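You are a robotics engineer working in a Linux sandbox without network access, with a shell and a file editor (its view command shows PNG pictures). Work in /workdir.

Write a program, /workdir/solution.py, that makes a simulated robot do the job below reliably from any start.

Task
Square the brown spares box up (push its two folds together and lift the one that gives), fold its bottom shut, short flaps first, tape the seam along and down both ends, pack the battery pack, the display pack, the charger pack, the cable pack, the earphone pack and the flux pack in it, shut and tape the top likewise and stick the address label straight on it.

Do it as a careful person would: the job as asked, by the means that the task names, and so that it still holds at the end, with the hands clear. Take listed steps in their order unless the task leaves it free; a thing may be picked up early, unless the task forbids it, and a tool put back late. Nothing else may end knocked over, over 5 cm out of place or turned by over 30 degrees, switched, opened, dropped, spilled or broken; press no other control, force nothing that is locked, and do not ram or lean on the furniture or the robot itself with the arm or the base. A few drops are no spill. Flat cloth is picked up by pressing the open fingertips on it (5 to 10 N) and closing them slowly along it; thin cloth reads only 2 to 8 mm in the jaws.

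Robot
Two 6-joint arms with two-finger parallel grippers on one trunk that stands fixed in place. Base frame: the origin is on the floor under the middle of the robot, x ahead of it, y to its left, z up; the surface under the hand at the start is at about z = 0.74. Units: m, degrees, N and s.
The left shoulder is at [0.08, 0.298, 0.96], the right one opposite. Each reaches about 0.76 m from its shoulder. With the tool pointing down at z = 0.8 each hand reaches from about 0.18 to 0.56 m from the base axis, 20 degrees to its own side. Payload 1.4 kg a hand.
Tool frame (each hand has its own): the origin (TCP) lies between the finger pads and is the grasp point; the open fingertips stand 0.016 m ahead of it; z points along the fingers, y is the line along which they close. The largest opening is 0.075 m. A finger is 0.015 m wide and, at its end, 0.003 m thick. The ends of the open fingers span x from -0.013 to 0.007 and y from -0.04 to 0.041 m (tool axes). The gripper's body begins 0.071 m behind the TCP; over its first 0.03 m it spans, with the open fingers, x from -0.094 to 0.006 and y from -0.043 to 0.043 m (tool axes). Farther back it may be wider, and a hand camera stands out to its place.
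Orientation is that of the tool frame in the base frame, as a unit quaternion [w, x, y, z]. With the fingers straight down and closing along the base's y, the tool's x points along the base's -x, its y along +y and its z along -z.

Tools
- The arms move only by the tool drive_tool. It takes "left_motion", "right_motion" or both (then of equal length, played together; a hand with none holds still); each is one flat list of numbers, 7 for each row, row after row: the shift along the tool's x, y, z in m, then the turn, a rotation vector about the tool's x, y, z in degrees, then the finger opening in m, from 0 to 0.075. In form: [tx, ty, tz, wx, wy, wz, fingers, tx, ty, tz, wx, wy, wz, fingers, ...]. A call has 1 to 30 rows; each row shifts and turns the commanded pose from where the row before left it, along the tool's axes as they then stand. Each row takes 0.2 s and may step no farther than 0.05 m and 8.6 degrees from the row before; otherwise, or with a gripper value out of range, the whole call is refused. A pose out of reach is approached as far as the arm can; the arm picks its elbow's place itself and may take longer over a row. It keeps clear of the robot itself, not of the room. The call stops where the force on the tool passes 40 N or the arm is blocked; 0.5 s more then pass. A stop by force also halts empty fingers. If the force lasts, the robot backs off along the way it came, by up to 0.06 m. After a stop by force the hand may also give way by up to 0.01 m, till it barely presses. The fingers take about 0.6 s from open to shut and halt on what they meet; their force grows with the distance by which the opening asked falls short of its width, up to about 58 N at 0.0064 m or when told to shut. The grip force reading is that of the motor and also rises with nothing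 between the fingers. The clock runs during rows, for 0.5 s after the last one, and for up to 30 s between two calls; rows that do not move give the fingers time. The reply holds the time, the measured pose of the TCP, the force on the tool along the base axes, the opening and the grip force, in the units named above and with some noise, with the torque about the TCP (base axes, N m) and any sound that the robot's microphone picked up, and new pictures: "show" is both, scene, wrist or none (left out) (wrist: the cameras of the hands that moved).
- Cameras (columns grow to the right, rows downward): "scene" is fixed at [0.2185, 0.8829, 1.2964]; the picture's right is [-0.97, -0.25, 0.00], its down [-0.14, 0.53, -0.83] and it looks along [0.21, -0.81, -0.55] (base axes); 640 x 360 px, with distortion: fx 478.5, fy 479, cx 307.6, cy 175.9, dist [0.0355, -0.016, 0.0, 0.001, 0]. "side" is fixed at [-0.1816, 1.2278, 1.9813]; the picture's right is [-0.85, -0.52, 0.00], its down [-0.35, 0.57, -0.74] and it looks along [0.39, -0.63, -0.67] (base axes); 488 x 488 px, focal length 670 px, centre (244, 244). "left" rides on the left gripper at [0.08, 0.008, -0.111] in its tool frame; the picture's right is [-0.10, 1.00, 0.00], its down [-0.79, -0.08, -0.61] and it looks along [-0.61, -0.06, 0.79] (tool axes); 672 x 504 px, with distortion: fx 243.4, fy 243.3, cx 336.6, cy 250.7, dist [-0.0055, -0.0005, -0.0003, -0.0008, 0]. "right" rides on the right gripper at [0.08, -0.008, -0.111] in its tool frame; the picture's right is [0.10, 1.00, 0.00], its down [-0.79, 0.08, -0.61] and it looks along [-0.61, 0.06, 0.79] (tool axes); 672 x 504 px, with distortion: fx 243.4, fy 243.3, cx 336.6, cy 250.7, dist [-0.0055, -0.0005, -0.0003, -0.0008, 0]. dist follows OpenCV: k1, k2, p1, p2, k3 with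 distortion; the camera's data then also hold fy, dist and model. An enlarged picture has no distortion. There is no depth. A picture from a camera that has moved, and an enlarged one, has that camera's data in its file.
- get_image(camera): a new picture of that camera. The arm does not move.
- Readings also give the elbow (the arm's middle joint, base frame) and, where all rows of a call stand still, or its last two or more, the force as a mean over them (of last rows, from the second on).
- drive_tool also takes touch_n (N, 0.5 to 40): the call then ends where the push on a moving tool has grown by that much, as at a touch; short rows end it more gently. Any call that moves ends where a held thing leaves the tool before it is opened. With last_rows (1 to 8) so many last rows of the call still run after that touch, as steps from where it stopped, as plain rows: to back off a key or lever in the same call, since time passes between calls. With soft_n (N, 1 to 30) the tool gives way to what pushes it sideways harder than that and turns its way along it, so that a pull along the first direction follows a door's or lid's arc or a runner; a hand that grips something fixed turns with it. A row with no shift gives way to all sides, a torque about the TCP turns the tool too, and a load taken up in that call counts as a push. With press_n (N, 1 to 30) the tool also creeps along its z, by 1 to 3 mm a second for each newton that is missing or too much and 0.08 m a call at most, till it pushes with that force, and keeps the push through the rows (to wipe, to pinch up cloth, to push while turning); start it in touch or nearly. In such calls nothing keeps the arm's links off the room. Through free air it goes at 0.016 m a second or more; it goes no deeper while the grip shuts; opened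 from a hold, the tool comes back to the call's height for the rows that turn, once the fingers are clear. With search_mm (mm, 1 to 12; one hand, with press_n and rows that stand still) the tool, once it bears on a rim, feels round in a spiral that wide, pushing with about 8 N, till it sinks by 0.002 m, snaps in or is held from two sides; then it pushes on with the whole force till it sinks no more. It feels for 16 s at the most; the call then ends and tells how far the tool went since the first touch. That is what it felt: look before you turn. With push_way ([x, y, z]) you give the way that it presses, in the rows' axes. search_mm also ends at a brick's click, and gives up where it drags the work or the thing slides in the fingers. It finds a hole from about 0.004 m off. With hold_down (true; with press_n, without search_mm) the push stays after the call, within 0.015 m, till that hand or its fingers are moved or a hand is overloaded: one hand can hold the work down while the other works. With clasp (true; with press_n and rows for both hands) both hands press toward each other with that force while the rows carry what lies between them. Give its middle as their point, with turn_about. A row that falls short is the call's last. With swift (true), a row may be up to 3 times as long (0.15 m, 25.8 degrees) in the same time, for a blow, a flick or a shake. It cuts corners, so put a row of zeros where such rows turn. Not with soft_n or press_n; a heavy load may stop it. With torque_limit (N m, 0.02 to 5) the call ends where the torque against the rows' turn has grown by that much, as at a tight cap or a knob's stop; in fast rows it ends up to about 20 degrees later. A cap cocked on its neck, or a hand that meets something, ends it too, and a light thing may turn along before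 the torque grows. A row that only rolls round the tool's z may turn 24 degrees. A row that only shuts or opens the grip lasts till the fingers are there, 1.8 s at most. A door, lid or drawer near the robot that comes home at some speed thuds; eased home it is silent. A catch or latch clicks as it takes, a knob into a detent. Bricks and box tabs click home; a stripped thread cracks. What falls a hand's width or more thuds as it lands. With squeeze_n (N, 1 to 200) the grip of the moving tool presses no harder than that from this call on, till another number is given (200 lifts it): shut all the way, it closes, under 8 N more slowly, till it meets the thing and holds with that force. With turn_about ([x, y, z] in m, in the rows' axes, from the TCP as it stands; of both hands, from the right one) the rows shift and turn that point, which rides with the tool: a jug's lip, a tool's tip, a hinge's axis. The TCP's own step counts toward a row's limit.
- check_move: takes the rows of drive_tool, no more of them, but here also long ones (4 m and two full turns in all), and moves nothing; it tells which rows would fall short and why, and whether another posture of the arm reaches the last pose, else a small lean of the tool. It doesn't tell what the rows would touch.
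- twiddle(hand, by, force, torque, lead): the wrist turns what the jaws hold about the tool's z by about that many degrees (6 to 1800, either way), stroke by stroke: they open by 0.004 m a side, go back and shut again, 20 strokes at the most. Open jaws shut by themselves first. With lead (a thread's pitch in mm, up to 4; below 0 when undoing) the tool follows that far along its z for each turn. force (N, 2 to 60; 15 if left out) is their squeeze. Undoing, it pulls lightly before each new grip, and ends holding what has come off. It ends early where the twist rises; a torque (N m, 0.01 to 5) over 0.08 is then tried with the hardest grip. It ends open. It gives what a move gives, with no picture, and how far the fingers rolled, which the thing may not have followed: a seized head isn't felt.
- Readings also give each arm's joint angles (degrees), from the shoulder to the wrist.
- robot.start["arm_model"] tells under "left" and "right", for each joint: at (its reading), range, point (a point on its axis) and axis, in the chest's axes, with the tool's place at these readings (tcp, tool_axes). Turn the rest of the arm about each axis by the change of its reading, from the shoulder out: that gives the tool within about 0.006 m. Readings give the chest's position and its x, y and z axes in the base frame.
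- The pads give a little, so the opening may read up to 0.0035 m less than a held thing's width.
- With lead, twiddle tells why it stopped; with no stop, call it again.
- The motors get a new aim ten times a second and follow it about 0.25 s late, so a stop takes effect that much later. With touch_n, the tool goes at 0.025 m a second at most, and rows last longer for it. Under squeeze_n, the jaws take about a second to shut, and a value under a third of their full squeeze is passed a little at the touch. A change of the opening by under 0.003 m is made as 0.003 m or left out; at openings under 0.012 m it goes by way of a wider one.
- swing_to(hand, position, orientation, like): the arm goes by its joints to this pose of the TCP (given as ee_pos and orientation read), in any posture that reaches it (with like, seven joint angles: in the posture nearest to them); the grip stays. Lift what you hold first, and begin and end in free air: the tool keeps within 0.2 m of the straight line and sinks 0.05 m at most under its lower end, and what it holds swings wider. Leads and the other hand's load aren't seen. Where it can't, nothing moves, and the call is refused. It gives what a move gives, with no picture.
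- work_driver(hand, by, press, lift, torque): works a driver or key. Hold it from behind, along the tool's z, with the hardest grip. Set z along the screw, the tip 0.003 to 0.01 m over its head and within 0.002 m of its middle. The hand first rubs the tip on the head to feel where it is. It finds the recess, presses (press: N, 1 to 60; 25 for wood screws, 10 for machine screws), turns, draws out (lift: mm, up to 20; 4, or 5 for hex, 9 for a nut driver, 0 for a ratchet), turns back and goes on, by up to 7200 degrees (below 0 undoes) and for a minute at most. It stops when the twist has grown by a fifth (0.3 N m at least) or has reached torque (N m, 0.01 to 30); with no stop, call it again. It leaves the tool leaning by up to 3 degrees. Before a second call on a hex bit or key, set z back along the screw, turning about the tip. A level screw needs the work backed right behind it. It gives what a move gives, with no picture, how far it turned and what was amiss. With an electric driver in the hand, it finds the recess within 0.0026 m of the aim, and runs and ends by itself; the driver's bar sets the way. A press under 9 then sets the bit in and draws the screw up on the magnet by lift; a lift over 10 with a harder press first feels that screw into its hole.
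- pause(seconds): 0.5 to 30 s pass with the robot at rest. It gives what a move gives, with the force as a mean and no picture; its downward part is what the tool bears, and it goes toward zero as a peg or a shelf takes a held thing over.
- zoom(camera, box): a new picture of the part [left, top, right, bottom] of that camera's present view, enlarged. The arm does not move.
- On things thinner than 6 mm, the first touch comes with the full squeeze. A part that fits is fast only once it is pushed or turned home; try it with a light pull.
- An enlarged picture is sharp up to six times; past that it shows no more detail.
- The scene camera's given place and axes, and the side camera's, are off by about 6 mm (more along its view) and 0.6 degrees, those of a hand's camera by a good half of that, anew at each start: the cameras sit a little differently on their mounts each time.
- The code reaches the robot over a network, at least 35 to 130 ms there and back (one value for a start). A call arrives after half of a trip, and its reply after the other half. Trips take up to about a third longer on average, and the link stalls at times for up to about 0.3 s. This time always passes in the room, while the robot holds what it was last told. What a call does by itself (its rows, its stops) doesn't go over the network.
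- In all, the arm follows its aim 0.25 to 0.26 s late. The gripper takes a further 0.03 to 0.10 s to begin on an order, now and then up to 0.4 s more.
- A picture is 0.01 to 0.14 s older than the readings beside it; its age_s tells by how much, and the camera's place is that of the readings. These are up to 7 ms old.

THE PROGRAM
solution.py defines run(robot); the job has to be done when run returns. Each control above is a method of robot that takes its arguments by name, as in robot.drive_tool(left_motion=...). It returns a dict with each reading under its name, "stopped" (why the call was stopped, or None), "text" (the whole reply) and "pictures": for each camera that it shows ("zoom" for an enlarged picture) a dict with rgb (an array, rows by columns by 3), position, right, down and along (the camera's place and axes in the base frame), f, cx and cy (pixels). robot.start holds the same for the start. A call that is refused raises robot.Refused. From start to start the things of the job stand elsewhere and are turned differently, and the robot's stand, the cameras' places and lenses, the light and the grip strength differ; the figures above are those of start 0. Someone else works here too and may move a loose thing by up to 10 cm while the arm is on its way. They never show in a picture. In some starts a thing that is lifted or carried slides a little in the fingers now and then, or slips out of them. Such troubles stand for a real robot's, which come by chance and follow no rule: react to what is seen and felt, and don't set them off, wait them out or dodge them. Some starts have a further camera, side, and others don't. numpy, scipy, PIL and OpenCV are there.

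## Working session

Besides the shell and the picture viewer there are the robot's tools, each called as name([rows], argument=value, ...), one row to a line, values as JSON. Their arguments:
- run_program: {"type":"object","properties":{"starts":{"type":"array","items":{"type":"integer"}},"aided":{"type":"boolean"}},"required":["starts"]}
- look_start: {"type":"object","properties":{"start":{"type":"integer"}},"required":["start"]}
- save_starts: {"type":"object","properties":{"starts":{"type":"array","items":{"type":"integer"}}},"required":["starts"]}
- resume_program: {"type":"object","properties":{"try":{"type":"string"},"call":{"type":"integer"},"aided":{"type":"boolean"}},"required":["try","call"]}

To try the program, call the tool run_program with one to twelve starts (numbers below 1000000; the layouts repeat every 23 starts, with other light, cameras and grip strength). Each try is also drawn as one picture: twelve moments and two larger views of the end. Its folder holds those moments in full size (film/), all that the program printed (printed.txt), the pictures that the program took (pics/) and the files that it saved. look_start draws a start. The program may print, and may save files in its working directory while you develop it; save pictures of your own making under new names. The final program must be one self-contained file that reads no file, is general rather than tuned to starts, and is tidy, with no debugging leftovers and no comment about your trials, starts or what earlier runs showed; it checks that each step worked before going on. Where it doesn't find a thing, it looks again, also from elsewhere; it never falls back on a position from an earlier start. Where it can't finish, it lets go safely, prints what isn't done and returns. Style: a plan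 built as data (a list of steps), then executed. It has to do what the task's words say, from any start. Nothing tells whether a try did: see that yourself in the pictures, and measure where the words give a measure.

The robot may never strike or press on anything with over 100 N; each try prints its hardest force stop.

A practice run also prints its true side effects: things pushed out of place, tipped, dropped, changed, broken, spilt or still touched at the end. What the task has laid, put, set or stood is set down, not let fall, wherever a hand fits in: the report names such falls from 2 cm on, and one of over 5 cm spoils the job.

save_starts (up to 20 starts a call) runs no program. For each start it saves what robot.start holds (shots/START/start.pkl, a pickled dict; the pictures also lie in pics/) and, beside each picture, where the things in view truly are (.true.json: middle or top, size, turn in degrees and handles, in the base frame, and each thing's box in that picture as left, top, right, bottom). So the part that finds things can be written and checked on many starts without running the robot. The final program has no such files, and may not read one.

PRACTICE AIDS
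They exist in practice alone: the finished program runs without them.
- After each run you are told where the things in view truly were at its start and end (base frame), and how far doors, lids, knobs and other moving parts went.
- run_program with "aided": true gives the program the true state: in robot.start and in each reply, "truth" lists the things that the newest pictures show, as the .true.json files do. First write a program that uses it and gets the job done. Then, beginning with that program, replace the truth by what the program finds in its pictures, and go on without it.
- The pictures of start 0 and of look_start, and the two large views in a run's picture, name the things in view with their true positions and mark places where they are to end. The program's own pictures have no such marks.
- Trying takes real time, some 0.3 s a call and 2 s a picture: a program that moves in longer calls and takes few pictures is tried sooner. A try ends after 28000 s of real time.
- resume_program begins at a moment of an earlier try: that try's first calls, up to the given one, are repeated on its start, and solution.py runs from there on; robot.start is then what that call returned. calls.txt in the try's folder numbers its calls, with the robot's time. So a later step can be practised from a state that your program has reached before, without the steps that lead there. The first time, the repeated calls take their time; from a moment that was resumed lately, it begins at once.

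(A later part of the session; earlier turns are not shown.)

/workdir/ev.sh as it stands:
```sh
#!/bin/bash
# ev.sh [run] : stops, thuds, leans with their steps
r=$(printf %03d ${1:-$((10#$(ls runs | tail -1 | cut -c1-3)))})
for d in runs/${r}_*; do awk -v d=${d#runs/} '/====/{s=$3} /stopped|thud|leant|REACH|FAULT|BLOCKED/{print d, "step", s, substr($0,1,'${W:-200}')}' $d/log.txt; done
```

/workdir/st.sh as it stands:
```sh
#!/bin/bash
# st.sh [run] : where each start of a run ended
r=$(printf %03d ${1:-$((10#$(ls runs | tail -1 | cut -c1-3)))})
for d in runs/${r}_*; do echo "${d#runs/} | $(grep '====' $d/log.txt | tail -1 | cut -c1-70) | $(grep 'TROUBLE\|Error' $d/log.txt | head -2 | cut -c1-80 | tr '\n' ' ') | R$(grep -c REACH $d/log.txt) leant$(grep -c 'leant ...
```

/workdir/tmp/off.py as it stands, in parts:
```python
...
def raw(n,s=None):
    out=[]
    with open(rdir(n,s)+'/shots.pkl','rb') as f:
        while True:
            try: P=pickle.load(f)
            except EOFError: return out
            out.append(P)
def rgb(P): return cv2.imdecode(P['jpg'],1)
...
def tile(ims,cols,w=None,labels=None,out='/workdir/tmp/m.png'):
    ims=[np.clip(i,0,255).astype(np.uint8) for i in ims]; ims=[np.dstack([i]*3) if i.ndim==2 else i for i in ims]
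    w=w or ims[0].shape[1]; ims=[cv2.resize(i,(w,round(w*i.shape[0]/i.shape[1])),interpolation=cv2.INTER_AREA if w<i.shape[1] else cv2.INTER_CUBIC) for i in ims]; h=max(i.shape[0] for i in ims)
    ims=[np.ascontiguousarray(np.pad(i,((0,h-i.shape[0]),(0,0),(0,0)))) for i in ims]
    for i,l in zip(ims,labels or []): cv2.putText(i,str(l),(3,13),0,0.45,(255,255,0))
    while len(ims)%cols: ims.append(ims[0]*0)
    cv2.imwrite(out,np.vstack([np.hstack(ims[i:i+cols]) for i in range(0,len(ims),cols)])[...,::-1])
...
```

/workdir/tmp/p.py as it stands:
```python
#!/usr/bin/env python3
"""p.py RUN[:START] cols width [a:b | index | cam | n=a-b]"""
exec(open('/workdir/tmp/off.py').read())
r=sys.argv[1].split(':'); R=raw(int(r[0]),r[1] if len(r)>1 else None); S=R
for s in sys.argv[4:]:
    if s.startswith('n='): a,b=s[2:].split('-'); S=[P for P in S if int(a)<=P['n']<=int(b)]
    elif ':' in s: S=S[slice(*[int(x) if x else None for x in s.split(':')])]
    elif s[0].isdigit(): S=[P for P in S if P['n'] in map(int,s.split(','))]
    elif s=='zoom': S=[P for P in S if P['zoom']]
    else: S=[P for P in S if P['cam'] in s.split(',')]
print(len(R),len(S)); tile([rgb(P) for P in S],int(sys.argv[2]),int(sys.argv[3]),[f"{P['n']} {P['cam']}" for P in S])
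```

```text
truly, at the start (base frame, m): brown spares box middle [0.396, 0.024, 0.742], turned -79.0 degrees; battery pack middle [0.428, 0.411, 0.751], turned 71.0 degrees; brown spares box inside top [0.355, 0.015, 0.818], turned -79.0 degrees; display pack middle [0.687, 0.363, 0.752], turned -155.0 degrees; charger pack middle [0.47, 0.286, 0.758], turned 73.0 degrees; cable pack middle [0.61, 0.091, 0.754], turned -122.0 degrees; earphone pack middle [0.365, 0.2, 0.755], turned -68.0 degrees; flux pack middle [0.662, 0.238, 0.756], turned -99.0 degrees; address label middle [0.593, -0.452, 0.815], turned -92.0 degrees; brown spares box back bottom flap middle [0.341, -0.14, 0.751], turned to 0.0 degrees (shut 90.0, open 0.0); brown spares box front bottom flap middle [0.312, 0.007, 0.742], turned to 0.0 degrees (shut 90.0, open 0.0); brown spares box left bottom flap middle [0.309, 0.042, 0.748], turned to 0.0 degrees (shut 90.0, open 0.0); brown spares box back wall middle [0.425, -0.124, 0.751], turned to 178.0 degrees (shut 90.0, open 0.0); brown spares box left wall middle [0.39, 0.058, 0.748], turned to 2.0 degrees (shut 90.0, open 0.0); brown spares box left top flap middle [0.47, 0.074, 0.748], turned to 0.0 degrees (shut 90.0, open 0.0); brown spares box back top flap middle [0.51, -0.107, 0.751], turned to 0.0 degrees (shut 90.0, open 0.0)
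truly, at the end (base frame, m): brown spares box middle [0.483, 0.01, 0.79], turned -95.0 degrees; address label middle [0.432, 0.011, 0.84], turned -6.0 degrees; brown spares box left top flap middle [0.413, 0.088, 0.832], turned to 93.4 degrees (shut 90.0, open 0.0); brown spares box left wall middle [0.416, 0.126, 0.79], turned to 89.0 degrees (shut 90.0, open 0.0); brown spares box right top flap middle [0.4, -0.059, 0.834], turned to 90.0 degrees (shut 90.0, open 0.0); brown spares box right wall middle [0.397, -0.097, 0.79], turned to 89.0 degrees (shut 90.0, open 0.0); red tape gun middle [0.475, -0.291, 0.769], turned -9.0 degrees; brown spares box back top flap middle [0.368, 0.017, 0.838], turned to 90.3 degrees (shut 90.0, open 0.0); brown spares box back wall middle [0.33, 0.02, 0.79], turned to 91.0 degrees (shut 90.0, open 0.0); brown spares box front top flap middle [0.445, 0.013, 0.838], turned to 90.3 degrees (shut 90.0, open 0.0); label feeder middle [0.619, -0.453, 0.777], turned -92.0 degrees; yellow scrap tray middle [0.56, 0.525, 0.752], turned -90.0 degrees
truly, parts that move: brown spares box back bottom flap turns from 90 (shut) to 0 (open) degrees: 0 at the start, -17.6 to 90.5 on the way, 90 at the end; brown spares box front bottom flap turns from 90 (shut) to 0 (open) degrees: 0 at the start, -1.4 to 90.4 on the way, 90 at the end; brown spares box left bottom flap turns from 90 (shut) to 0 (open) degrees: 0 at the start, 0 to 154.6 on the way, 90.5 at the end; brown spares box back wall turns from 90 (shut) to 0 (open) degrees: 178 at the start, 45 to 178 on the way, 91 at the end; brown spares box left wall turns from 90 (shut) to 0 (open) degrees: 2 at the start, 2 to 135 on the way, 89 at the end; brown spares box left top flap turns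 from 90 (shut) to 0 (open) degrees: 0 at the start, 0 to 153.9 on the way, 93.4 at the end; brown spares box back top flap turns from 90 (shut) to 0 (open) degrees: 0 at the start, -0.7 to 90.5 on the way, 90.3 at the end; brown spares box right wall turns from 90 (shut) to 0 (open) degrees: 2 at the start, 2 to 135 on the way, 89 at the end
The box is packed, taped and labelled.

start 53: the program ran to its end; ended at 1751 s after 1252 calls; force stops 0; side effects: none; picture: runs/099_start53/film.png
truly, at the start (base frame, m): brown spares box middle [0.36, 0.105, 0.742], turned -90.0 degrees; battery pack middle [0.23, 0.282, 0.751], turned -3.0 degrees; brown spares box inside top [0.318, 0.105, 0.818], turned -90.0 degrees; display pack middle [0.28, 0.461, 0.752], turned 34.0 degrees; charger pack middle [0.562, 0.052, 0.758], turned -112.0 degrees; cable pack middle [0.519, 0.193, 0.754], turned 179.0 degrees; earphone pack middle [0.546, -0.048, 0.755], turned 59.0 degrees; flux pack middle [0.316, 0.253, 0.756], turned 139.0 degrees; address label middle [0.495, -0.397, 0.815], turned -90.0 degrees; brown spares box left wall middle [0.36, 0.14, 0.748], turned to 2.0 degrees (shut 90.0, open 0.0); brown spares box left bottom flap middle [0.278, 0.14, 0.748], turned to 0.0 degrees (shut 90.0, open 0.0); brown spares box back bottom flap middle [0.274, -0.045, 0.751], turned to 0.0 degrees (shut 90.0, open 0.0); brown spares box front bottom flap middle [0.274, 0.105, 0.742], turned to 0.0 degrees (shut 90.0, open 0.0); brown spares box left top flap middle [0.442, 0.14, 0.748], turned to 0.0 degrees (shut 90.0, open 0.0); brown spares box back wall middle [0.36, -0.045, 0.751], turned to 178.0 degrees (shut 90.0, open 0.0); brown spares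 box front top flap middle [0.446, 0.105, 0.742], turned to 0.0 degrees (shut 90.0, open 0.0)
truly, at the end (base frame, m): brown spares box middle [0.477, 0.016, 0.79], turned -94.0 degrees; address label middle [0.425, 0.016, 0.84], turned -4.0 degrees; red tape gun middle [0.382, -0.25, 0.769], turned 1.0 degrees; brown spares box left top flap middle [0.405, 0.094, 0.832], turned to 93.3 degrees (shut 90.0, open 0.0); brown spares box left wall middle [0.407, 0.132, 0.79], turned to 89.0 degrees (shut 90.0, open 0.0); brown spares box right top flap middle [0.394, -0.053, 0.834], turned to 90.0 degrees (shut 90.0, open 0.0); brown spares box right wall middle [0.392, -0.091, 0.79], turned to 89.0 degrees (shut 90.0, open 0.0); brown spares box back top flap middle [0.361, 0.022, 0.838], turned to 90.2 degrees (shut 90.0, open 0.0); brown spares box back wall middle [0.323, 0.024, 0.79], turned to 91.0 degrees (shut 90.0, open 0.0); label feeder middle [0.521, -0.397, 0.777], turned -90.0 degrees; brown spares box front top flap middle [0.438, 0.019, 0.838], turned to 90.3 degrees (shut 90.0, open 0.0); yellow scrap tray middle [0.46, 0.575, 0.752], turned -90.0 degrees
truly, parts that move: brown spares box left wall turns from 90 (shut) to 0 (open) degrees: 2 at the start, 2 to 135 on the way, 89 at the end; brown spares box left bottom flap turns from 90 (shut) to 0 (open) degrees: 0 at the start, 0 to 154.6 on the way, 90.5 at the end; brown spares box back bottom flap turns from 90 (shut) to 0 (open) degrees: 0 at the start, -18.3 to 90.5 on the way, 90 at the end; brown spares box front bottom flap turns from 90 (shut) to 0 (open) degrees: 0 at the start, 0 to 90.4 on the way, 90 at the end; brown spares box left top flap turns from 90 (shut) to 0 (open)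 degrees: 0 at the start, 0 to 153.9 on the way, 93.3 at the end; brown spares box back wall turns from 90 (shut) to 0 (open) degrees: 178 at the start, 45 to 178 on the way, 91 at the end; brown spares box front top flap turns from 90 (shut) to 0 (open) degrees: 0 at the start, -0.3 to 90.5 on the way, 90.3 at the end; brown spares box back top flap turns from 90 (shut) to 0 (open) degrees: 0 at the start, -0.9 to 90.5 on the way, 90.2 at the end
The box is packed, taped and labelled.

start 54: the program ran to its end; ended at 1500 s after 1025 calls; force stops 0; side effects: none; picture: runs/099_start54/film.png
truly, at the start (base frame, m): brown spares box middle [0.319, 0.105, 0.742], turned -85.0 degrees; battery pack middle [0.54, 0.064, 0.751], turned 66.0 degrees; brown spares box inside top [0.277, 0.101, 0.818], turned -85.0 degrees; display pack middle [0.335, 0.286, 0.752], turned 48.0 degrees; charger pack middle [0.336, 0.493, 0.758], turned -167.0 degrees; cable pack middle [0.448, 0.457, 0.754], turned 105.0 degrees; earphone pack middle [0.54, 0.366, 0.755], turned 9.0 degrees; flux pack middle [0.634, 0.313, 0.756], turned 3.0 degrees; address label middle [0.555, -0.403, 0.815], turned -92.0 degrees; brown spares box back bottom flap middle [0.245, -0.052, 0.751], turned to 0.0 degrees (shut 90.0, open 0.0); brown spares box back wall middle [0.331, -0.045, 0.751], turned to 178.0 degrees (shut 90.0, open 0.0); brown spares box front bottom flap middle [0.233, 0.098, 0.742], turned to 0.0 degrees (shut 90.0, open 0.0); brown spares box back top flap middle [0.417, -0.038, 0.751], turned to 0.0 degrees (shut 90.0, open 0.0); brown spares box left bottom flap middle [0.234, 0.133, 0.748], turned to 0.0 degrees (shut 90.0, open 0.0); brown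 spares box left wall middle [0.316, 0.14, 0.748], turned to 2.0 degrees (shut 90.0, open 0.0); brown spares box front top flap middle [0.405, 0.112, 0.742], turned to 0.0 degrees (shut 90.0, open 0.0)
truly, at the end (base frame, m): brown spares box middle [0.504, 0.079, 0.79], turned -34.0 degrees; charger pack middle [0.433, -0.02, 0.762], turned 146.0 degrees; earphone pack middle [0.492, -0.055, 0.762], turned 140.0 degrees; flux pack middle [0.425, -0.026, 0.795], turned 56.0 degrees; address label middle [0.555, -0.403, 0.815], turned -92.0 degrees; brown spares box left top flap middle [0.401, 0.055, 0.832], turned to 93.2 degrees (shut 90.0, open 0.0); brown spares box left wall middle [0.369, 0.076, 0.79], turned to 89.0 degrees (shut 90.0, open 0.0); red tape gun middle [0.374, -0.073, 0.767], turned -41.0 degrees; brown spares box back top flap middle [0.437, -0.026, 0.862], turned to 51.2 degrees (shut 90.0, open 0.0); brown spares box front top flap middle [0.487, 0.054, 0.862], turned to 51.7 degrees (shut 90.0, open 0.0); brown spares box back wall middle [0.42, -0.051, 0.79], turned to 91.0 degrees (shut 90.0, open 0.0); brown spares box left bottom flap middle [0.401, 0.055, 0.746], turned to 90.3 degrees (shut 90.0, open 0.0); brown spares box right top flap middle [0.523, -0.027, 0.836], turned to 87.8 degrees (shut 90.0, open 0.0); label feeder middle [0.581, -0.404, 0.777], turned -92.0 degrees; brown spares box back bottom flap middle [0.442, -0.019, 0.742], turned to 90.0 degrees (shut 90.0, open 0.0); brown spares box front bottom flap middle [0.482, 0.047, 0.742], turned to 90.0 degrees (shut 90.0, open 0.0)
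truly, parts that move: brown spares box back bottom flap turns from 90 (shut) to 0 (open) degrees: 0 at the start, -15.8 to 90.5 on the way, 90 at the end; brown spares box back wall turns from 90 (shut) to 0 (open) degrees: 178 at the start, 45 to 178 on the way, 91 at the end; brown spares box front bottom flap turns from 90 (shut) to 0 (open) degrees: 0 at the start, -0.8 to 90.4 on the way, 90 at the end; brown spares box back top flap turns from 90 (shut) to 0 (open) degrees: 0 at the start, -1.1 to 90.3 on the way, 51.2 at the end; brown spares box left bottom flap turns from 90 (shut) to 0 (open) degrees: 0 at the start, 0 to 154.4 on the way, 90.3 at the end; brown spares box left wall turns from 90 (shut) to 0 (open) degrees: 2 at the start, 2 to 135 on the way, 89 at the end; brown spares box front top flap turns from 90 (shut) to 0 (open) degrees: 0 at the start, -0.4 to 90.3 on the way, 51.7 at the end; brown spares box right wall turns from 90 (shut) to 0 (open) degrees: 2 at the start, 2 to 135 on the way, 89 at the end
Could not tape the top: it is not where it was.
Not done: tape the top; turn the box for the label; put the tape gun back; stick the label on; smooth the label down.

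start 55: the program ran to its end; ended at 1730 s after 1308 calls; force stops 0; side effects: none; picture: runs/099_start55/film.png
truly, at the start (base frame, m): brown spares box middle [0.521, 0.133, 0.742], turned -98.0 degrees; battery pack middle [0.43, 0.491, 0.751], turned -145.0 degrees; brown spares box inside top [0.479, 0.139, 0.818], turned -98.0 degrees; display pack middle [0.71, 0.351, 0.752], turned -107.0 degrees; charger pack middle [0.708, 0.2, 0.758], turned -112.0 degrees; cable pack middle [0.598, 0.474, 0.754], turned 77.0 degrees; earphone pack middle [0.55, 0.312, 0.755], turned 124.0 degrees; flux pack middle [0.502, 0.407, 0.756], turned 96.0 degrees; address label middle [0.657, -0.348, 0.815], turned -91.0 degrees; brown spares box back bottom flap middle [0.414, -0.003, 0.751], turned to 0.0 degrees (shut 90.0, open 0.0); brown spares box right bottom flap middle [0.412, -0.038, 0.744], turned to -0.0 degrees (shut 90.0, open 0.0); brown spares box front bottom flap middle [0.436, 0.146, 0.742], turned to 0.0 degrees (shut 90.0, open 0.0); brown spares box back wall middle [0.499, -0.015, 0.751], turned to 178.0 degrees (shut 90.0, open 0.0); brown spares box left bottom flap middle [0.445, 0.18, 0.748], turned to 0.0 degrees (shut 90.0, open 0.0); rubber keypad middle [0.511, 0.775, 0.775], turned -90.0 degrees; brown spares box left wall middle [0.526, 0.168, 0.748], turned to 2.0 degrees (shut 90.0, open 0.0)
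truly, at the end (base frame, m): brown spares box middle [0.524, 0.013, 0.79], turned -95.0 degrees; address label middle [0.471, 0.013, 0.84], turned -6.0 degrees; brown spares box left top flap middle [0.454, 0.092, 0.832], turned to 93.1 degrees (shut 90.0, open 0.0); brown spares box left wall middle [0.457, 0.13, 0.79], turned to 88.9 degrees (shut 90.0, open 0.0); brown spares box right wall middle [0.437, -0.093, 0.79], turned to 88.9 degrees (shut 90.0, open 0.0); brown spares box right top flap middle [0.44, -0.054, 0.834], turned to 90.0 degrees (shut 90.0, open 0.0); brown spares box back top flap middle [0.408, 0.021, 0.838], turned to 90.3 degrees (shut 90.0, open 0.0); brown spares box back wall middle [0.37, 0.024, 0.79], turned to 91.1 degrees (shut 90.0, open 0.0); red tape gun middle [0.516, -0.197, 0.769], turned 1.0 degrees; brown spares box front top flap middle [0.486, 0.017, 0.838], turned to 90.3 degrees (shut 90.0, open 0.0)
truly, parts that move: brown spares box back bottom flap turns from 90 (shut) to 0 (open) degrees: 0 at the start, -17.2 to 90.5 on the way, 90 at the end; brown spares box right bottom flap turns from 90 (shut) to 0 (open) degrees: -0 at the start, -0 to 152.6 on the way, 89.7 at the end; brown spares box front bottom flap turns from 90 (shut) to 0 (open) degrees: 0 at the start, -1.4 to 90.4 on the way, 90 at the end; brown spares box back wall turns from 90 (shut) to 0 (open) degrees: 178 at the start, 45 to 178 on the way, 91.1 at the end; brown spares box left bottom flap turns from 90 (shut) to 0 (open) degrees: 0 at the start, 0 to 154.5 on the way, 90.5 at the end; brown spares box left wall turns from 90 (shut) to 0 (open) degrees: 2 at the start, 2 to 135 on the way, 88.9 at the end; brown spares box back top flap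 turns from 90 (shut) to 0 (open) degrees: 0 at the start, -1.4 to 90.5 on the way, 90.3 at the end; brown spares box right wall turns from 90 (shut) to 0 (open) degrees: 2 at the start, 2 to 135 on the way, 88.9 at the end
The box is packed, taped and labelled.

start 56: the program ran to its end; ended at 1675 s after 1256 calls; force stops 0; side effects: none; picture: runs/099_start56/film.png
truly, at the start (base frame, m): brown spares box middle [0.411, 0.144, 0.742], turned -104.0 degrees; battery pack middle [0.229, 0.284, 0.751], turned 7.0 degrees; brown spares box inside top [0.37, 0.154, 0.818], turned -104.0 degrees; display pack middle [0.28, 0.389, 0.752], turned 90.0 degrees; charger pack middle [0.607, 0.253, 0.758], turned -81.0 degrees; cable pack middle [0.294, 0.489, 0.754], turned 71.0 degrees; earphone pack middle [0.559, 0.38, 0.755], turned 134.0 degrees; flux pack middle [0.423, 0.327, 0.756], turned -124.0 degrees; address label middle [0.483, -0.401, 0.815], turned -95.0 degrees; brown spares box back bottom flap middle [0.291, 0.02, 0.751], turned to 0.0 degrees (shut 90.0, open 0.0); brown spares box right bottom flap middle [0.286, -0.015, 0.744], turned to -0.0 degrees (shut 90.0, open 0.0); brown spares box back wall middle [0.375, -0.001, 0.751], turned to 178.0 degrees (shut 90.0, open 0.0); brown spares box front bottom flap middle [0.327, 0.165, 0.742], turned to 0.0 degrees (shut 90.0, open 0.0); brown spares box back top flap middle [0.459, -0.022, 0.751], turned to 0.0 degrees (shut 90.0, open 0.0); brown spares box left bottom flap middle [0.34, 0.198, 0.748], turned to 0.0 degrees (shut 90.0, open 0.0); brown spares box left wall middle [0.42, 0.178, 0.748], turned to 2.0 degrees (shut 90.0, open 0.0)
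truly, at the end (base frame, m): brown spares box middle [0.487, 0.013, 0.79], turned -95.0 degrees; address label middle [0.434, 0.015, 0.84], turned -4.0 degrees; red tape gun middle [0.383, -0.24, 0.769], turned -2.0 degrees; brown spares box left top flap middle [0.417, 0.091, 0.832], turned to 93.3 degrees (shut 90.0, open 0.0); brown spares box left wall middle [0.42, 0.129, 0.79], turned to 88.9 degrees (shut 90.0, open 0.0); brown spares box right top flap middle [0.404, -0.056, 0.834], turned to 90.0 degrees (shut 90.0, open 0.0); brown spares box right wall middle [0.401, -0.094, 0.79], turned to 88.9 degrees (shut 90.0, open 0.0); brown spares box back top flap middle [0.372, 0.019, 0.838], turned to 90.3 degrees (shut 90.0, open 0.0); label feeder middle [0.509, -0.403, 0.777], turned -95.0 degrees; brown spares box back wall middle [0.334, 0.022, 0.79], turned to 91.1 degrees (shut 90.0, open 0.0); brown spares box front top flap middle [0.449, 0.016, 0.838], turned to 90.3 degrees (shut 90.0, open 0.0); yellow scrap tray middle [0.46, 0.575, 0.752], turned -90.0 degrees
truly, parts that move: brown spares box back bottom flap turns from 90 (shut) to 0 (open) degrees: 0 at the start, -17.4 to 90.5 on the way, 90 at the end; brown spares box right bottom flap turns from 90 (shut) to 0 (open) degrees: -0 at the start, -0 to 153.2 on the way, 89.7 at the end; brown spares box back wall turns from 90 (shut) to 0 (open) degrees: 178 at the start, 45 to 178 on the way, 91.1 at the end; brown spares box front bottom flap turns from 90 (shut) to 0 (open) degrees: 0 at the start, -1.4 to 90.4 on the way, 90 at the end; brown spares box back top flap turns from 90 (shut) to 0 (open) degrees: 0 at the start, -0.7 to 90.6 on the way, 90.3 at the end; brown spares box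 left bottom flap turns from 90 (shut) to 0 (open) degrees: 0 at the start, 0 to 154.7 on the way, 90.6 at the end; brown spares box left wall turns from 90 (shut) to 0 (open) degrees: 2 at the start, 2 to 135 on the way, 88.9 at the end; brown spares box right wall turns from 90 (shut) to 0 (open) degrees: 2 at the start, 2 to 135 on the way, 88.9 at the end
The box is packed, taped and labelled.

start 58: the program ran to its end; ended at 1734 s after 1216 calls; force stops 0; side effects: none; picture: runs/099_start58/film.png
truly, at the start (base frame, m): brown spares box middle [0.317, 0.166, 0.742], turned -85.0 degrees; battery pack middle [0.385, 0.516, 0.751], turned 157.0 degrees; brown spares box inside top [0.275, 0.163, 0.818], turned -85.0 degrees; display pack middle [0.605, 0.454, 0.752], turned -148.0 degrees; charger pack middle [0.411, 0.372, 0.758], turned 83.0 degrees; cable pack middle [0.555, 0.154, 0.754], turned -22.0 degrees; earphone pack middle [0.569, 0.302, 0.755], turned 152.0 degrees; flux pack middle [0.527, 0.069, 0.756], turned 2.0 degrees; address label middle [0.509, -0.354, 0.815], turned -93.0 degrees; brown spares box back bottom flap middle [0.244, 0.01, 0.751], turned to 0.0 degrees (shut 90.0, open 0.0); brown spares box back wall middle [0.33, 0.017, 0.751], turned to 178.0 degrees (shut 90.0, open 0.0); brown spares box back top flap middle [0.416, 0.025, 0.751], turned to 0.0 degrees (shut 90.0, open 0.0); brown spares box front bottom flap middle [0.231, 0.159, 0.742], turned to 0.0 degrees (shut 90.0, open 0.0); brown spares box left bottom flap middle [0.232, 0.194, 0.748], turned to 0.0 degrees (shut 90.0, open 0.0); brown spares box left wall middle [0.314, 0.201, 0.748], turned to 2.0 degrees (shut 90.0,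 open 0.0); brown spares box front top flap middle [0.403, 0.174, 0.742], turned to 0.0 degrees (shut 90.0, open 0.0)
truly, at the end (base frame, m): brown spares box middle [0.481, 0.011, 0.79], turned -95.0 degrees; address label middle [0.429, 0.013, 0.84], turned -5.0 degrees; brown spares box left top flap middle [0.412, 0.09, 0.832], turned to 93.0 degrees (shut 90.0, open 0.0); brown spares box left wall middle [0.414, 0.128, 0.79], turned to 89.0 degrees (shut 90.0, open 0.0); brown spares box right top flap middle [0.397, -0.057, 0.834], turned to 90.0 degrees (shut 90.0, open 0.0); brown spares box right wall middle [0.394, -0.095, 0.79], turned to 89.0 degrees (shut 90.0, open 0.0); brown spares box back top flap middle [0.366, 0.019, 0.838], turned to 90.2 degrees (shut 90.0, open 0.0); red tape gun middle [0.489, -0.197, 0.769], turned 7.0 degrees; brown spares box back wall middle [0.328, 0.022, 0.79], turned to 91.0 degrees (shut 90.0, open 0.0); label feeder middle [0.535, -0.355, 0.777], turned -93.0 degrees; brown spares box front top flap middle [0.443, 0.014, 0.838], turned to 90.3 degrees (shut 90.0, open 0.0)
truly, parts that move: brown spares box back bottom flap turns from 90 (shut) to 0 (open) degrees: 0 at the start, -18 to 90.5 on the way, 90 at the end; brown spares box back wall turns from 90 (shut) to 0 (open) degrees: 178 at the start, 45 to 178 on the way, 91 at the end; brown spares box back top flap turns from 90 (shut) to 0 (open) degrees: 0 at the start, -0.8 to 90.4 on the way, 90.2 at the end; brown spares box front bottom flap turns from 90 (shut) to 0 (open) degrees: 0 at the start, -2.1 to 90.4 on the way, 90 at the end; brown spares box left bottom flap turns from 90 (shut) to 0 (open) degrees: 0 at the start, 0 to 154.2 on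 the way, 90.3 at the end; brown spares box left wall turns from 90 (shut) to 0 (open) degrees: 2 at the start, 2 to 135 on the way, 89 at the end; brown spares box front top flap turns from 90 (shut) to 0 (open) degrees: 0 at the start, -0.3 to 90.5 on the way, 90.3 at the end; brown spares box left top flap turns from 90 (shut) to 0 (open) degrees: 0 at the start, 0 to 153.5 on the way, 93 at the end
The box is packed, taped and labelled.

start 59: the program ran to its end; ended at 1694 s after 1204 calls; force stops 0; side effects: none; picture: runs/099_start59/film.png
truly, at the start (base frame, m): brown spares box middle [0.46, 0.155, 0.742], turned -90.0 degrees; battery pack middle [0.339, 0.511, 0.751], turned 112.0 degrees; brown spares box inside top [0.418, 0.155, 0.818], turned -90.0 degrees; display pack middle [0.388, 0.356, 0.752], turned 147.0 degrees; charger pack middle [0.68, 0.431, 0.758], turned 176.0 degrees; cable pack middle [0.633, 0.246, 0.754], turned -120.0 degrees; earphone pack middle [0.625, 0.511, 0.755], turned -71.0 degrees; flux pack middle [0.575, 0.415, 0.756], turned -140.0 degrees; address label middle [0.595, -0.347, 0.815], turned -90.0 degrees; brown spares box back bottom flap middle [0.374, 0.005, 0.751], turned to 0.0 degrees (shut 90.0, open 0.0); brown spares box right bottom flap middle [0.378, -0.03, 0.744], turned to -0.0 degrees (shut 90.0, open 0.0); brown spares box back wall middle [0.46, 0.005, 0.751], turned to 178.0 degrees (shut 90.0, open 0.0); brown spares box front bottom flap middle [0.374, 0.155, 0.742], turned to 0.0 degrees (shut 90.0, open 0.0); brown spares box left bottom flap middle [0.378, 0.19, 0.748], turned to 0.0 degrees (shut 90.0, open 0.0); brown spares box left wall middle [0.46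, 0.19, 0.748], turned to 2.0 degrees (shut 90.0, open 0.0); brown spares box back top flap middle [0.546, 0.005, 0.751], turned to 0.0 degrees (shut 90.0, open 0.0)
truly, at the end (base frame, m): brown spares box middle [0.49, 0.017, 0.79], turned -94.0 degrees; address label middle [0.44, 0.016, 0.84], turned -5.0 degrees; brown spares box left top flap middle [0.419, 0.095, 0.832], turned to 93.6 degrees (shut 90.0, open 0.0); brown spares box left wall middle [0.421, 0.133, 0.79], turned to 88.9 degrees (shut 90.0, open 0.0); brown spares box right top flap middle [0.408, -0.052, 0.834], turned to 90.0 degrees (shut 90.0, open 0.0); brown spares box right wall middle [0.405, -0.09, 0.79], turned to 88.9 degrees (shut 90.0, open 0.0); brown spares box back top flap middle [0.375, 0.023, 0.838], turned to 90.2 degrees (shut 90.0, open 0.0); red tape gun middle [0.488, -0.199, 0.769], turned 2.0 degrees; brown spares box back wall middle [0.336, 0.025, 0.79], turned to 91.1 degrees (shut 90.0, open 0.0); brown spares box front top flap middle [0.452, 0.02, 0.838], turned to 90.3 degrees (shut 90.0, open 0.0); label feeder middle [0.621, -0.347, 0.777], turned -90.0 degrees
truly, parts that move: brown spares box back bottom flap turns from 90 (shut) to 0 (open) degrees: 0 at the start, -18.1 to 90.5 on the way, 90 at the end; brown spares box right bottom flap turns from 90 (shut) to 0 (open) degrees: -0 at the start, -0 to 153.6 on the way, 89.7 at the end; brown spares box back wall turns from 90 (shut) to 0 (open) degrees: 178 at the start, 45 to 178 on the way, 91.1 at the end; brown spares box front bottom flap turns from 90 (shut) to 0 (open) degrees: 0 at the start, 0 to 90.4 on the way, 90 at the end; brown spares box left bottom flap turns from 90 (shut) to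 0 (open) degrees: 0 at the start, 0 to 154.9 on the way, 90.8 at the end; brown spares box left wall turns from 90 (shut) to 0 (open) degrees: 2 at the start, 2 to 135 on the way, 88.9 at the end; brown spares box back top flap turns from 90 (shut) to 0 (open) degrees: 0 at the start, -0.9 to 90.5 on the way, 90.2 at the end; brown spares box right wall turns from 90 (shut) to 0 (open) degrees: 2 at the start, 2 to 135 on the way, 88.9 at the end
The box is packed, taped and labelled.

start 60: the program ran to its end; ended at 1726 s after 1227 calls; force stops 0; side effects: none; picture: runs/099_start60/film.png
truly, at the start (base frame, m): brown spares box middle [0.488, 0.125, 0.742], turned -71.0 degrees; battery pack middle [0.342, 0.348, 0.751], turned 138.0 degrees; brown spares box inside top [0.448, 0.111, 0.818], turned -71.0 degrees; display pack middle [0.436, 0.552, 0.752], turned -14.0 degrees; charger pack middle [0.562, 0.31, 0.758], turned 115.0 degrees; cable pack middle [0.7, 0.348, 0.754], turned -23.0 degrees; earphone pack middle [0.658, 0.217, 0.755], turned -105.0 degrees; flux pack middle [0.465, 0.403, 0.756], turned 120.0 degrees; address label middle [0.717, -0.316, 0.815], turned -119.0 degrees; brown spares box left bottom flap middle [0.399, 0.132, 0.748], turned to 0.0 degrees (shut 90.0, open 0.0); brown spares box front bottom flap middle [0.406, 0.097, 0.742], turned to 0.0 degrees (shut 90.0, open 0.0); brown spares box left wall middle [0.477, 0.158, 0.748], turned to 2.0 degrees (shut 90.0, open 0.0); brown spares box back bottom flap middle [0.455, -0.045, 0.751], turned to 0.0 degrees (shut 90.0, open 0.0); brown spares box right bottom flap middle [0.47, -0.077, 0.744], turned to -0.0 degrees (shut 90.0, open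 0.0); brown spares box left top flap middle [0.555, 0.185, 0.748], turned to 0.0 degrees (shut 90.0, open 0.0); brown spares box back wall middle [0.537, -0.017, 0.751], turned to 178.0 degrees (shut 90.0, open 0.0)
truly, at the end (base frame, m): brown spares box middle [0.491, 0.019, 0.79], turned -93.0 degrees; address label middle [0.436, 0.02, 0.84], turned -2.0 degrees; brown spares box left top flap middle [0.418, 0.095, 0.832], turned to 93.4 degrees (shut 90.0, open 0.0); brown spares box left wall middle [0.419, 0.133, 0.79], turned to 89.0 degrees (shut 90.0, open 0.0); brown spares box right top flap middle [0.41, -0.052, 0.834], turned to 90.0 degrees (shut 90.0, open 0.0); brown spares box right wall middle [0.409, -0.09, 0.79], turned to 89.0 degrees (shut 90.0, open 0.0); brown spares box back top flap middle [0.375, 0.022, 0.838], turned to 90.3 degrees (shut 90.0, open 0.0); red tape gun middle [0.486, -0.202, 0.769], turned -1.0 degrees; brown spares box back wall middle [0.337, 0.024, 0.79], turned to 91.0 degrees (shut 90.0, open 0.0); brown spares box front top flap middle [0.452, 0.021, 0.838], turned to 90.3 degrees (shut 90.0, open 0.0)
truly, parts that move: brown spares box left bottom flap turns from 90 (shut) to 0 (open) degrees: 0 at the start, 0 to 154.3 on the way, 90.4 at the end; brown spares box front bottom flap turns from 90 (shut) to 0 (open) degrees: 0 at the start, -1.5 to 90.4 on the way, 90 at the end; brown spares box left wall turns from 90 (shut) to 0 (open) degrees: 2 at the start, 2 to 135 on the way, 89 at the end; brown spares box back bottom flap turns from 90 (shut) to 0 (open) degrees: 0 at the start, -18 to 90.5 on the way, 90 at the end; brown spares box right bottom flap turns from 90 (shut) to 0 (open) degrees: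 -0 at the start, -0 to 154.2 on the way, 89.7 at the end; brown spares box left top flap turns from 90 (shut) to 0 (open) degrees: 0 at the start, 0 to 154.1 on the way, 93.4 at the end; brown spares box back wall turns from 90 (shut) to 0 (open) degrees: 178 at the start, 45 to 178 on the way, 91 at the end; brown spares box front top flap turns from 90 (shut) to 0 (open) degrees: 0 at the start, -0.4 to 90.5 on the way, 90.3 at the end
The box is packed, taped and labelled.

start 61: the program ran to its end; ended at 1783 s after 1249 calls; force stops 0; side effects: none; picture: runs/099_start61/film.png
truly, at the start (base frame, m): brown spares box middle [0.291, 0.045, 0.742], turned -82.0 degrees; battery pack middle [0.225, 0.256, 0.751], turned 152.0 degrees; brown spares box inside top [0.25, 0.039, 0.818], turned -82.0 degrees; display pack middle [0.292, 0.354, 0.752], turned -86.0 degrees; charger pack middle [0.503, 0.237, 0.758], turned 2.0 degrees; cable pack middle [0.375, 0.263, 0.754], turned -150.0 degrees; earphone pack middle [0.554, 0.403, 0.755], turned -114.0 degrees; flux pack middle [0.473, 0.057, 0.756], turned -135.0 degrees; address label middle [0.622, -0.381, 0.815], turned -114.0 degrees; brown spares box back wall middle [0.313, -0.104, 0.751], turned to 178.0 degrees (shut 90.0, open 0.0); brown spares box back bottom flap middle [0.227, -0.116, 0.751], turned to 0.0 degrees (shut 90.0, open 0.0); brown spares box front bottom flap middle [0.206, 0.032, 0.742], turned to 0.0 degrees (shut 90.0, open 0.0); brown spares box left wall middle [0.286, 0.08, 0.748], turned to 2.0 degrees (shut 90.0, open 0.0); brown spares box left bottom flap middle [0.205, 0.068, 0.748], turned to 0.0 degrees (shut 90.0, open 0.0); brown spares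 box back top flap middle [0.398, -0.091, 0.751], turned to 0.0 degrees (shut 90.0, open 0.0); brown spares box front top flap middle [0.377, 0.057, 0.742], turned to 0.0 degrees (shut 90.0, open 0.0)
truly, at the end (base frame, m): brown spares box middle [0.484, 0.01, 0.79], turned -95.0 degrees; flux pack middle [0.354, 0.025, 0.795], turned -95.0 degrees; address label middle [0.43, 0.013, 0.84], turned -6.0 degrees; red tape gun middle [0.37, -0.307, 0.769], turned 23.0 degrees; brown spares box left top flap middle [0.414, 0.088, 0.832], turned to 93.3 degrees (shut 90.0, open 0.0); brown spares box left wall middle [0.416, 0.126, 0.79], turned to 89.0 degrees (shut 90.0, open 0.0); brown spares box right top flap middle [0.401, -0.058, 0.834], turned to 90.0 degrees (shut 90.0, open 0.0); brown spares box right wall middle [0.398, -0.097, 0.79], turned to 89.0 degrees (shut 90.0, open 0.0); brown spares box back top flap middle [0.369, 0.017, 0.838], turned to 90.3 degrees (shut 90.0, open 0.0); brown spares box back wall middle [0.33, 0.02, 0.79], turned to 91.0 degrees (shut 90.0, open 0.0); brown spares box front top flap middle [0.446, 0.013, 0.838], turned to 90.3 degrees (shut 90.0, open 0.0); yellow scrap tray middle [0.46, 0.525, 0.752], turned -90.0 degrees; brown spares box front bottom flap middle [0.446, 0.013, 0.742], turned to 90.0 degrees (shut 90.0, open 0.0); label feeder middle [0.646, -0.392, 0.777], turned -114.0 degrees
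truly, parts that move: brown spares box back wall turns from 90 (shut) to 0 (open) degrees: 178 at the start, 45 to 178 on the way, 91 at the end; brown spares box back bottom flap turns from 90 (shut) to 0 (open) degrees: 0 at the start, -18.2 to 90.5 on the way, 90 at the end; brown spares box front bottom flap turns from 90 (shut) to 0 (open) degrees: 0 at the start, 0 to 90.4 on the way, 90 at the end; brown spares box left wall turns from 90 (shut) to 0 (open) degrees: 2 at the start, 2 to 135 on the way, 89 at the end; brown spares box left bottom flap turns from 90 (shut) to 0 (open) degrees: 0 at the start, 0 to 154.5 on the way, 90.4 at the end; brown spares box back top flap turns from 90 (shut) to 0 (open) degrees: 0 at the start, -0.7 to 90.5 on the way, 90.3 at the end; brown spares box front top flap turns from 90 (shut) to 0 (open) degrees: 0 at the start, -0.2 to 90.5 on the way, 90.3 at the end; brown spares box left top flap turns from 90 (shut) to 0 (open) degrees: 0 at the start, 0 to 153.9 on the way, 93.3 at the end
The box is packed, taped and labelled.
```

```bash
cd /workdir; ./st.sh; W=170 ./ev.sh | head -50
```

```text
099_start48 | [1211] ==== 26 smooth the label down  clock 1634 |  | R0 leant0 stop0 thud0
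099_start51 | [1183] ==== 26 smooth the label down  clock 1578 |  | R0 leant0 stop0 thud0
099_start53 | [1225] ==== 26 smooth the label down  clock 1691 |  | R0 leant0 stop0 thud0
099_start54 | [973] ==== 22 tape the top  clock 1410 | [1018] TROUBLE it is not where it was  | R0 leant0 stop2 thud1
099_start55 | [1281] ==== 26 smooth the label down  clock 1670 |  | R0 leant0 stop0 thud0
099_start56 | [1229] ==== 26 smooth the label down  clock 1616 |  | R0 leant0 stop0 thud0
099_start58 | [1189] ==== 26 smooth the label down  clock 1673 |  | R0 leant0 stop0 thud0
099_start59 | [1177] ==== 26 smooth the label down  clock 1633 |  | R0 leant0 stop0 thud0
099_start60 | [1200] ==== 26 smooth the label down  clock 1665 |  | R0 leant0 stop1 thud0
099_start61 | [1222] ==== 26 smooth the label down  clock 1722 |  | R0 leant0 stop0 thud0
099_start66 | [1160] ==== 25 stick the label on  clock 1600 | [1210] TROUBLE the label does not come off its feeder  | R0 leant0 stop0 thud0
099_start73 | [1182] ==== 26 smooth the label down  clock 1577 |  | R0 leant0 stop0 thud0
099_start54 step 17 [777] TEXT (heard: thud stopped in row 7 (left hand): the held thing left the tool; the commanded pose is now the measured one)
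099_start54 step 22 [989] TEXT (stopped in row 7 (right hand): the held thing left the tool; the commanded pose is now the measured one)
099_start60 step 16 [745] TEXT (stopped in row 5 (left hand): the held thing left the tool; the commanded pose is now the measured one)
```

```bash
cd /workdir; sed -n '/==== 22 /,$p' runs/099_start54/log.txt | grep -v "\] find " | cut -c1-200 | head -30; echo; sed -n '/==== 25 /,$p' runs/099_start66/log.txt | cut -c1-200 | head -40
```

```text
[973] ==== 22 tape the top  clock 1410
[979] gun [0.3758 -0.226 -38.63] 0 ((0.39 -0.226 0.769) -38 0)
[983] close ([0.3759 -0.2275 -38.83] [0.001616 0.001582 0.3366] 0.8854 85)
[986] grip r tip [0.325 -0.211 0.743] e [-2 1 -1] F (-1.3 0.4 2) g 0.0218
[987] lifted r tip [0.33 -0.213 0.855] e [3 -0 1] F (0.5 1.1 -6.8) g 0.0218
[988] grip [11.16 0.0007816 0.0002897 -0.0001501] 0.6545 36 0.0218
[989] TEXT (stopped in row 7 (right hand): the held thing left the tool; the commanded pose is now the measured one)
[989] low way False
[990] down r tip [0.336 -0.212 0.974] e [-0 1 -1] F (-0.3 0.4 -1) g 0
[998] standing [0.4512 0.01157 -33.99 91.25] (0.7407) 380 T: c=[0.462 0.01443 0.79] front=[0.504, 0.079, 0.79] yaw=-34.0 tilt=90 th=[89.0] FB=90 FT=52 KB=90 KT=51 LB=90 LT=93 RT=88
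[1018] TROUBLE it is not where it was
[1020]  T: c=[0.462 0.01443 0.79] front=[0.504, 0.079, 0.79] yaw=-34.0 tilt=90 th=[89.0] FT=52 KB=90 KT=51 LB=90 LT=93 RT=88

[1160] ==== 25 stick the label on  clock 1600
[1164] find white [0.308 -0.408 -90] 0.7822 [0.3083 -0.4059 -88.46] 1 220
[1164] pinch [0.3083 -0.4059 -88.46] 80 40 -1
[1176] label ([0.4366 -0.04042 0.938 85.02 33.36 26.54] [0.009274 0.009638 0.003934 6.926 5.997 4.287] 0.01242 2) expected [0.4368 -0.04031 0.938] (84.93 33 26.43)
[1177] LAB held [431 -61 -26] yaw -82.93 tilt 0 age 0 F (-1.6 -4.6 0.4)
[1183] find white [0.308 -0.408 -90] 0.7793 [0.3089 -0.4053 -88.37] 1 264
[1183] pinch [0.3089 -0.4053 -88.37] 80 40 -1
[1192] label ([0.4349 -0.0415 0.9377 86.23 36.65 27.08] [0.007507 0.009072 0.003873 6.481 5.422 4.523] 0.02353 4) expected [0.4368 -0.04031 0.938] (84.93 33 26.43)
[1193] LAB held [431 -61 -26] yaw -82.93 tilt 0 age 0 F (-0.4 0.2 2.1)
[1198] find white [0.308 -0.408 -90] 0.8222 [0.3087 -0.4054 -88.46] 1 263
[1198] pinch [0.3087 -0.4054 -88.46] 80 40 -1
[1208] label ([0.4339 -0.04208 0.9376 87.56 37.9 25.37] [0.009082 0.0096 0.003952 6.52 6.525 4.835] 0.01156 2) expected [0.4368 -0.04031 0.938] (84.93 33 26.43)
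[1209] LAB held [431 -61 -26] yaw -82.93 tilt 0 age 0 F (-1.6 1.5 1.5)
[1210] TROUBLE the label does not come off its feeder
[1212]  T: c=[0.4112 0.02141 0.79] front=[0.488, 0.016, 0.79] yaw=-95.0 tilt=90 th=[89.0] FB=90 FT=90 KB=90 KT=90 LT=93 RT=91
```

```bash
cd /workdir && cat prog/j_label.py
```

```text
# ---------------------------------------------------------------- the label

PINCH, LABEL_HALF, LABEL_ASIDE, LAID_BEND = vec(-0.042, 0.02, 0), 0.0574, 0.03, 24
DAB = (0.012, 0), (0.005, 0), (0.001, 0), (0, 1.5), (0, 4), (0, 7), (0, 7), (0.002, 1), (0.012, 0)


def pinch(middle, yaw, swing, bend, side):
    """The goal at the near end of a label with this middle and yaw, bent up by bend, the hand turned in its plane by swing.

    A hand that comes from the side is dipped as well, to keep it off the box.
    """
    way, dip = heading(-swing), np.interp(swing, (40, 80), (0, 24))
    axes = rotation(yaw * Z) @ rotation(bend * Y) @ frame(cos(dip) * way - sin(dip) * Z, side * cross(Z, way))
    return Goal(middle + rotation(yaw * Z) @ PINCH, axes)


def label_place(job):
    """Where the label belongs, on the far flap beside the seam, and its yaw there."""
    middle, u, v = rim(job, 0.003)
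    return middle + LABEL_ASIDE * v, yaw_of(-u)


def peel_label(job):
    """Pinches the label's free end and peels it off its feeder. Tells the hand's swing and side."""
    body, arm = job.body, job.right
    job.label = job.sight(arm, [LABEL_SHAPE], white, job.label, range(-180, 0, 10), job.table & (GRID[..., 1] < job.wall + 0.26))[0]
    middle, yaw, (target, turn) = level(job.label, TABLE + 0.0757), job.label[2] + 90, label_place(job)
    for swing, bend, side in sorted(product(range(-40, 111, 10), (25, 32, 40), (-1, 1)), key=lambda way: abs(way[0] - 4) + 2 * way[1]):
        goal, laid = pinch(middle, yaw, swing, bend, side)._replace(opening=0.04), pinch(target, turn, swing, LAID_BEND, side)
        before, after = shifted(goal, -0.035 * goal.axes[:, 2]), shifted(goal, 0.07 * Z - 0.025 * heading(yaw), opening=0)
        if all(arm.margin(stage, job.wall) > 3 for stage in (goal, before, after, raised(before, 0.1), laid, raised(laid, 0.1))):
            break
    else:
        raise Trouble('the label is out of reach')
    log('pinch', job.label, swing, bend, side)
    job.rise(arm)
    arm.opening = 0.04
    if body.swing({arm: arm.solve(raised(before, 0.1))}, 0.9) and body.reach(arm, before, 0.02) < 0.01 and body.reach(arm, goal) < 0.008:
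        body.grip(arm, 0, squeeze_n=200)
        labrep('shut')
        body.move({arm: shifted(goal, 0.02 * Z - 0.012 * heading(yaw), opening=0)}, 0.008)
        body.move({arm: after}, 0.01)
        labrep('after')
    body.move({arm: raised(arm.goal(), 0.09)}, 0.02)
    return swing, side


def see_label(views, end, angles, doubt):
    """Fits the middle of the label's pinched end, its yaw, its pitch and its roll."""
    def sheet(x, y, z, yaw, pitch, roll):
        axes = rotation(yaw * Z) @ rotation(pitch * Y) @ rotation(roll * X)
        return [vec(x, y, z) + brick(0, 2 * LABEL_HALF, -0.0382, 0.0382, 0, 0.0003) @ axes.T]

    fit = align(views, sheet, (*end, *angles), (0.01, 0.01, 0.004 * doubt, 8, 10 * doubt, 10 * doubt), white, (40, 30, 22, 14, 8, 5, 3, 3), spacing=4)
    log('label', fit[:4], 'expected', end, angles)
    return fit


def lay_label(job, swing, side):
    """Lays the held label on the box from its free end on, holds it there and draws the fingers off it.

    False if no label is in the hand.
    """
    body, left, right = job.body, job.left, job.right
    target, turn = label_place(job)
    way, views = heading(turn), []
    goal = pinch(target + 0.09 * Z, turn, swing, LAID_BEND, side)
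    body.swing({right: right.solve(raised(goal, 0.03))}, 0.95)
    body.reach(right, goal)
    for _ in range(2):
        views += job.look({left: patch(-0.06, 0.06, -0.08, 0.08, 0.04) + target}, views, 0.97)
    end = target + 0.097 * Z - LABEL_HALF * way
    normal = goal.axes[:, 1] * np.sign(goal.axes[2, 1])
    fit = see_label(views, end, (turn, LAID_BEND + 9, atan(normal @ cross(way, Z), normal[2])), 1)
    labrep('held')
    if fit.share < 0.5:
        return False
    yaw, pitch, roll = fit.values[3:]
    spin = rotation(wrap(turn - yaw + 2 * atan(sin(pitch / 2) * sin(roll / 2), cos(pitch / 2) * cos(roll / 2))) * Z)
    goal = Goal(level(end + spin @ (goal.place - fit.values[:3]), target[2]), spin @ goal.axes)
    finger = Goal(target, left.lean(target + 0.02 * Z, -Z - 0.3 * way, cross(Z, way)), 0)
    job.hover({left: shifted(finger, 0.07 * way)})
    for height, ahead in ((0.065, 0.016), (0.05, 0.014), (0.035, 0.007), (0.022, 0.003), (0.012, 0)):
        body.reach(right, shifted(goal, height * Z + ahead * way))
    labrep('laid')
    body.move({left: shifted(finger, 0.04 * way + 0.02 * Z)})
    for along in (0.04, 0.015, -0.005):
        body.move({left: shifted(finger, along * way + 0.012 * Z)}, 0.015)
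        press_down(job, shifted(finger, along * way), [(0, force, 0) for force in (0, 3, 7)])
        if along > 0:
            body.move({left: shifted(finger, along * way + 0.012 * Z)}, rows=2)
    labrep('pressed')
    body.move({right: raised(goal, 0.016)._replace(opening=0.016)}, rows=4)
    labrep('open')
    body.move({right: shifted(goal, 0.02 * Z - 0.04 * goal.axes[:, 2] * FLAT)}, 0.006)
    labrep('out')
    body.move({left: raised(finger, 0.015), right: raised(right.goal(), 0.08)}, 0.02)
    job.park(right)
    return True


def stick_label(job):
    for _ in range(3):
        if lay_label(job, *peel_label(job)):
            return
        job.body.grip(job.right, 0.04)
    raise Trouble('the label does not come off its feeder')


def smooth_label(job):
    """Dabs the label down all over and checks that it lies flat and straight."""
    left, (target, turn), views = job.left, label_place(job), []
    way, across = heading(turn), heading(turn + 90)
    for aside, ahead in ((0, -1), (0.026, 1), (-0.026, -1)):
        places = target + aside * across + ahead * np.linspace(-0.048, 0.048, 6)[:, None] * way
        dabs = [Goal(place, left.lean(place + 0.02 * Z, -Z - 0.15 * way, across), 0) for place in places]
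        job.body.move({left: raised(dabs[0], 0.015)})
        job.body.play({left: [raised(dab, height)._replace(force=-force * Z) for dab in dabs for height, force in DAB]})
        labrep('lane')
    locate_box(job)
    target, turn = label_place(job)
    for _ in range(2):
        views += job.look({left: patch(-0.06, 0.06, -0.08, 0.08, 0) + target}, views)
    fit = see_label(views, target - LABEL_HALF * heading(turn), (turn, 0, 0), 0.1)
    job.park(*job.arms)
    labrep('end')
    if fit.share < 0.6 or abs(wrap(fit.values[3] - job.box[2], 180)) > 6:
        raise Trouble('the label does not lie flat and straight')
```

```bash
cd /workdir && sed -n 1163,1172p runs/099_start66/calls.txt | cut -c1-260; python3 tmp/p.py 99:66 2 600 n=1161-1164; python3 - <<'EOF'
exec(open('/workdir/tmp/off.py').read())
R=[P for P in raw(99,'54') if P['n']>=990]
R2=[P for P in raw(99,'66') if P['n']>=1161]
S=[P for P in R if P['cam'] in('scene','side')][-2:]+[P for P in R2 if P['cam']=='right'][:1]+[P for P in R2 if P['cam'] in ('scene','side') and not P['zoom']][-1:]
tile([rgb(P) for P in S],2,560,[f"{P['n']} {P['cam']}" for P in S])
EOF
```

```text
1163 1604.8 s drive_tool
1164 1604.9 s get_image
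1165 1608.8 s drive_tool
1166 1610.4 s drive_tool
1167 1612.0 s drive_tool
1168 1616.2 s drive_tool
1169 1617.0 s drive_tool
1170 1618.0 s drive_tool
1171 1621.0 s drive_tool
1172 1621.1 s get_image
320 2
```

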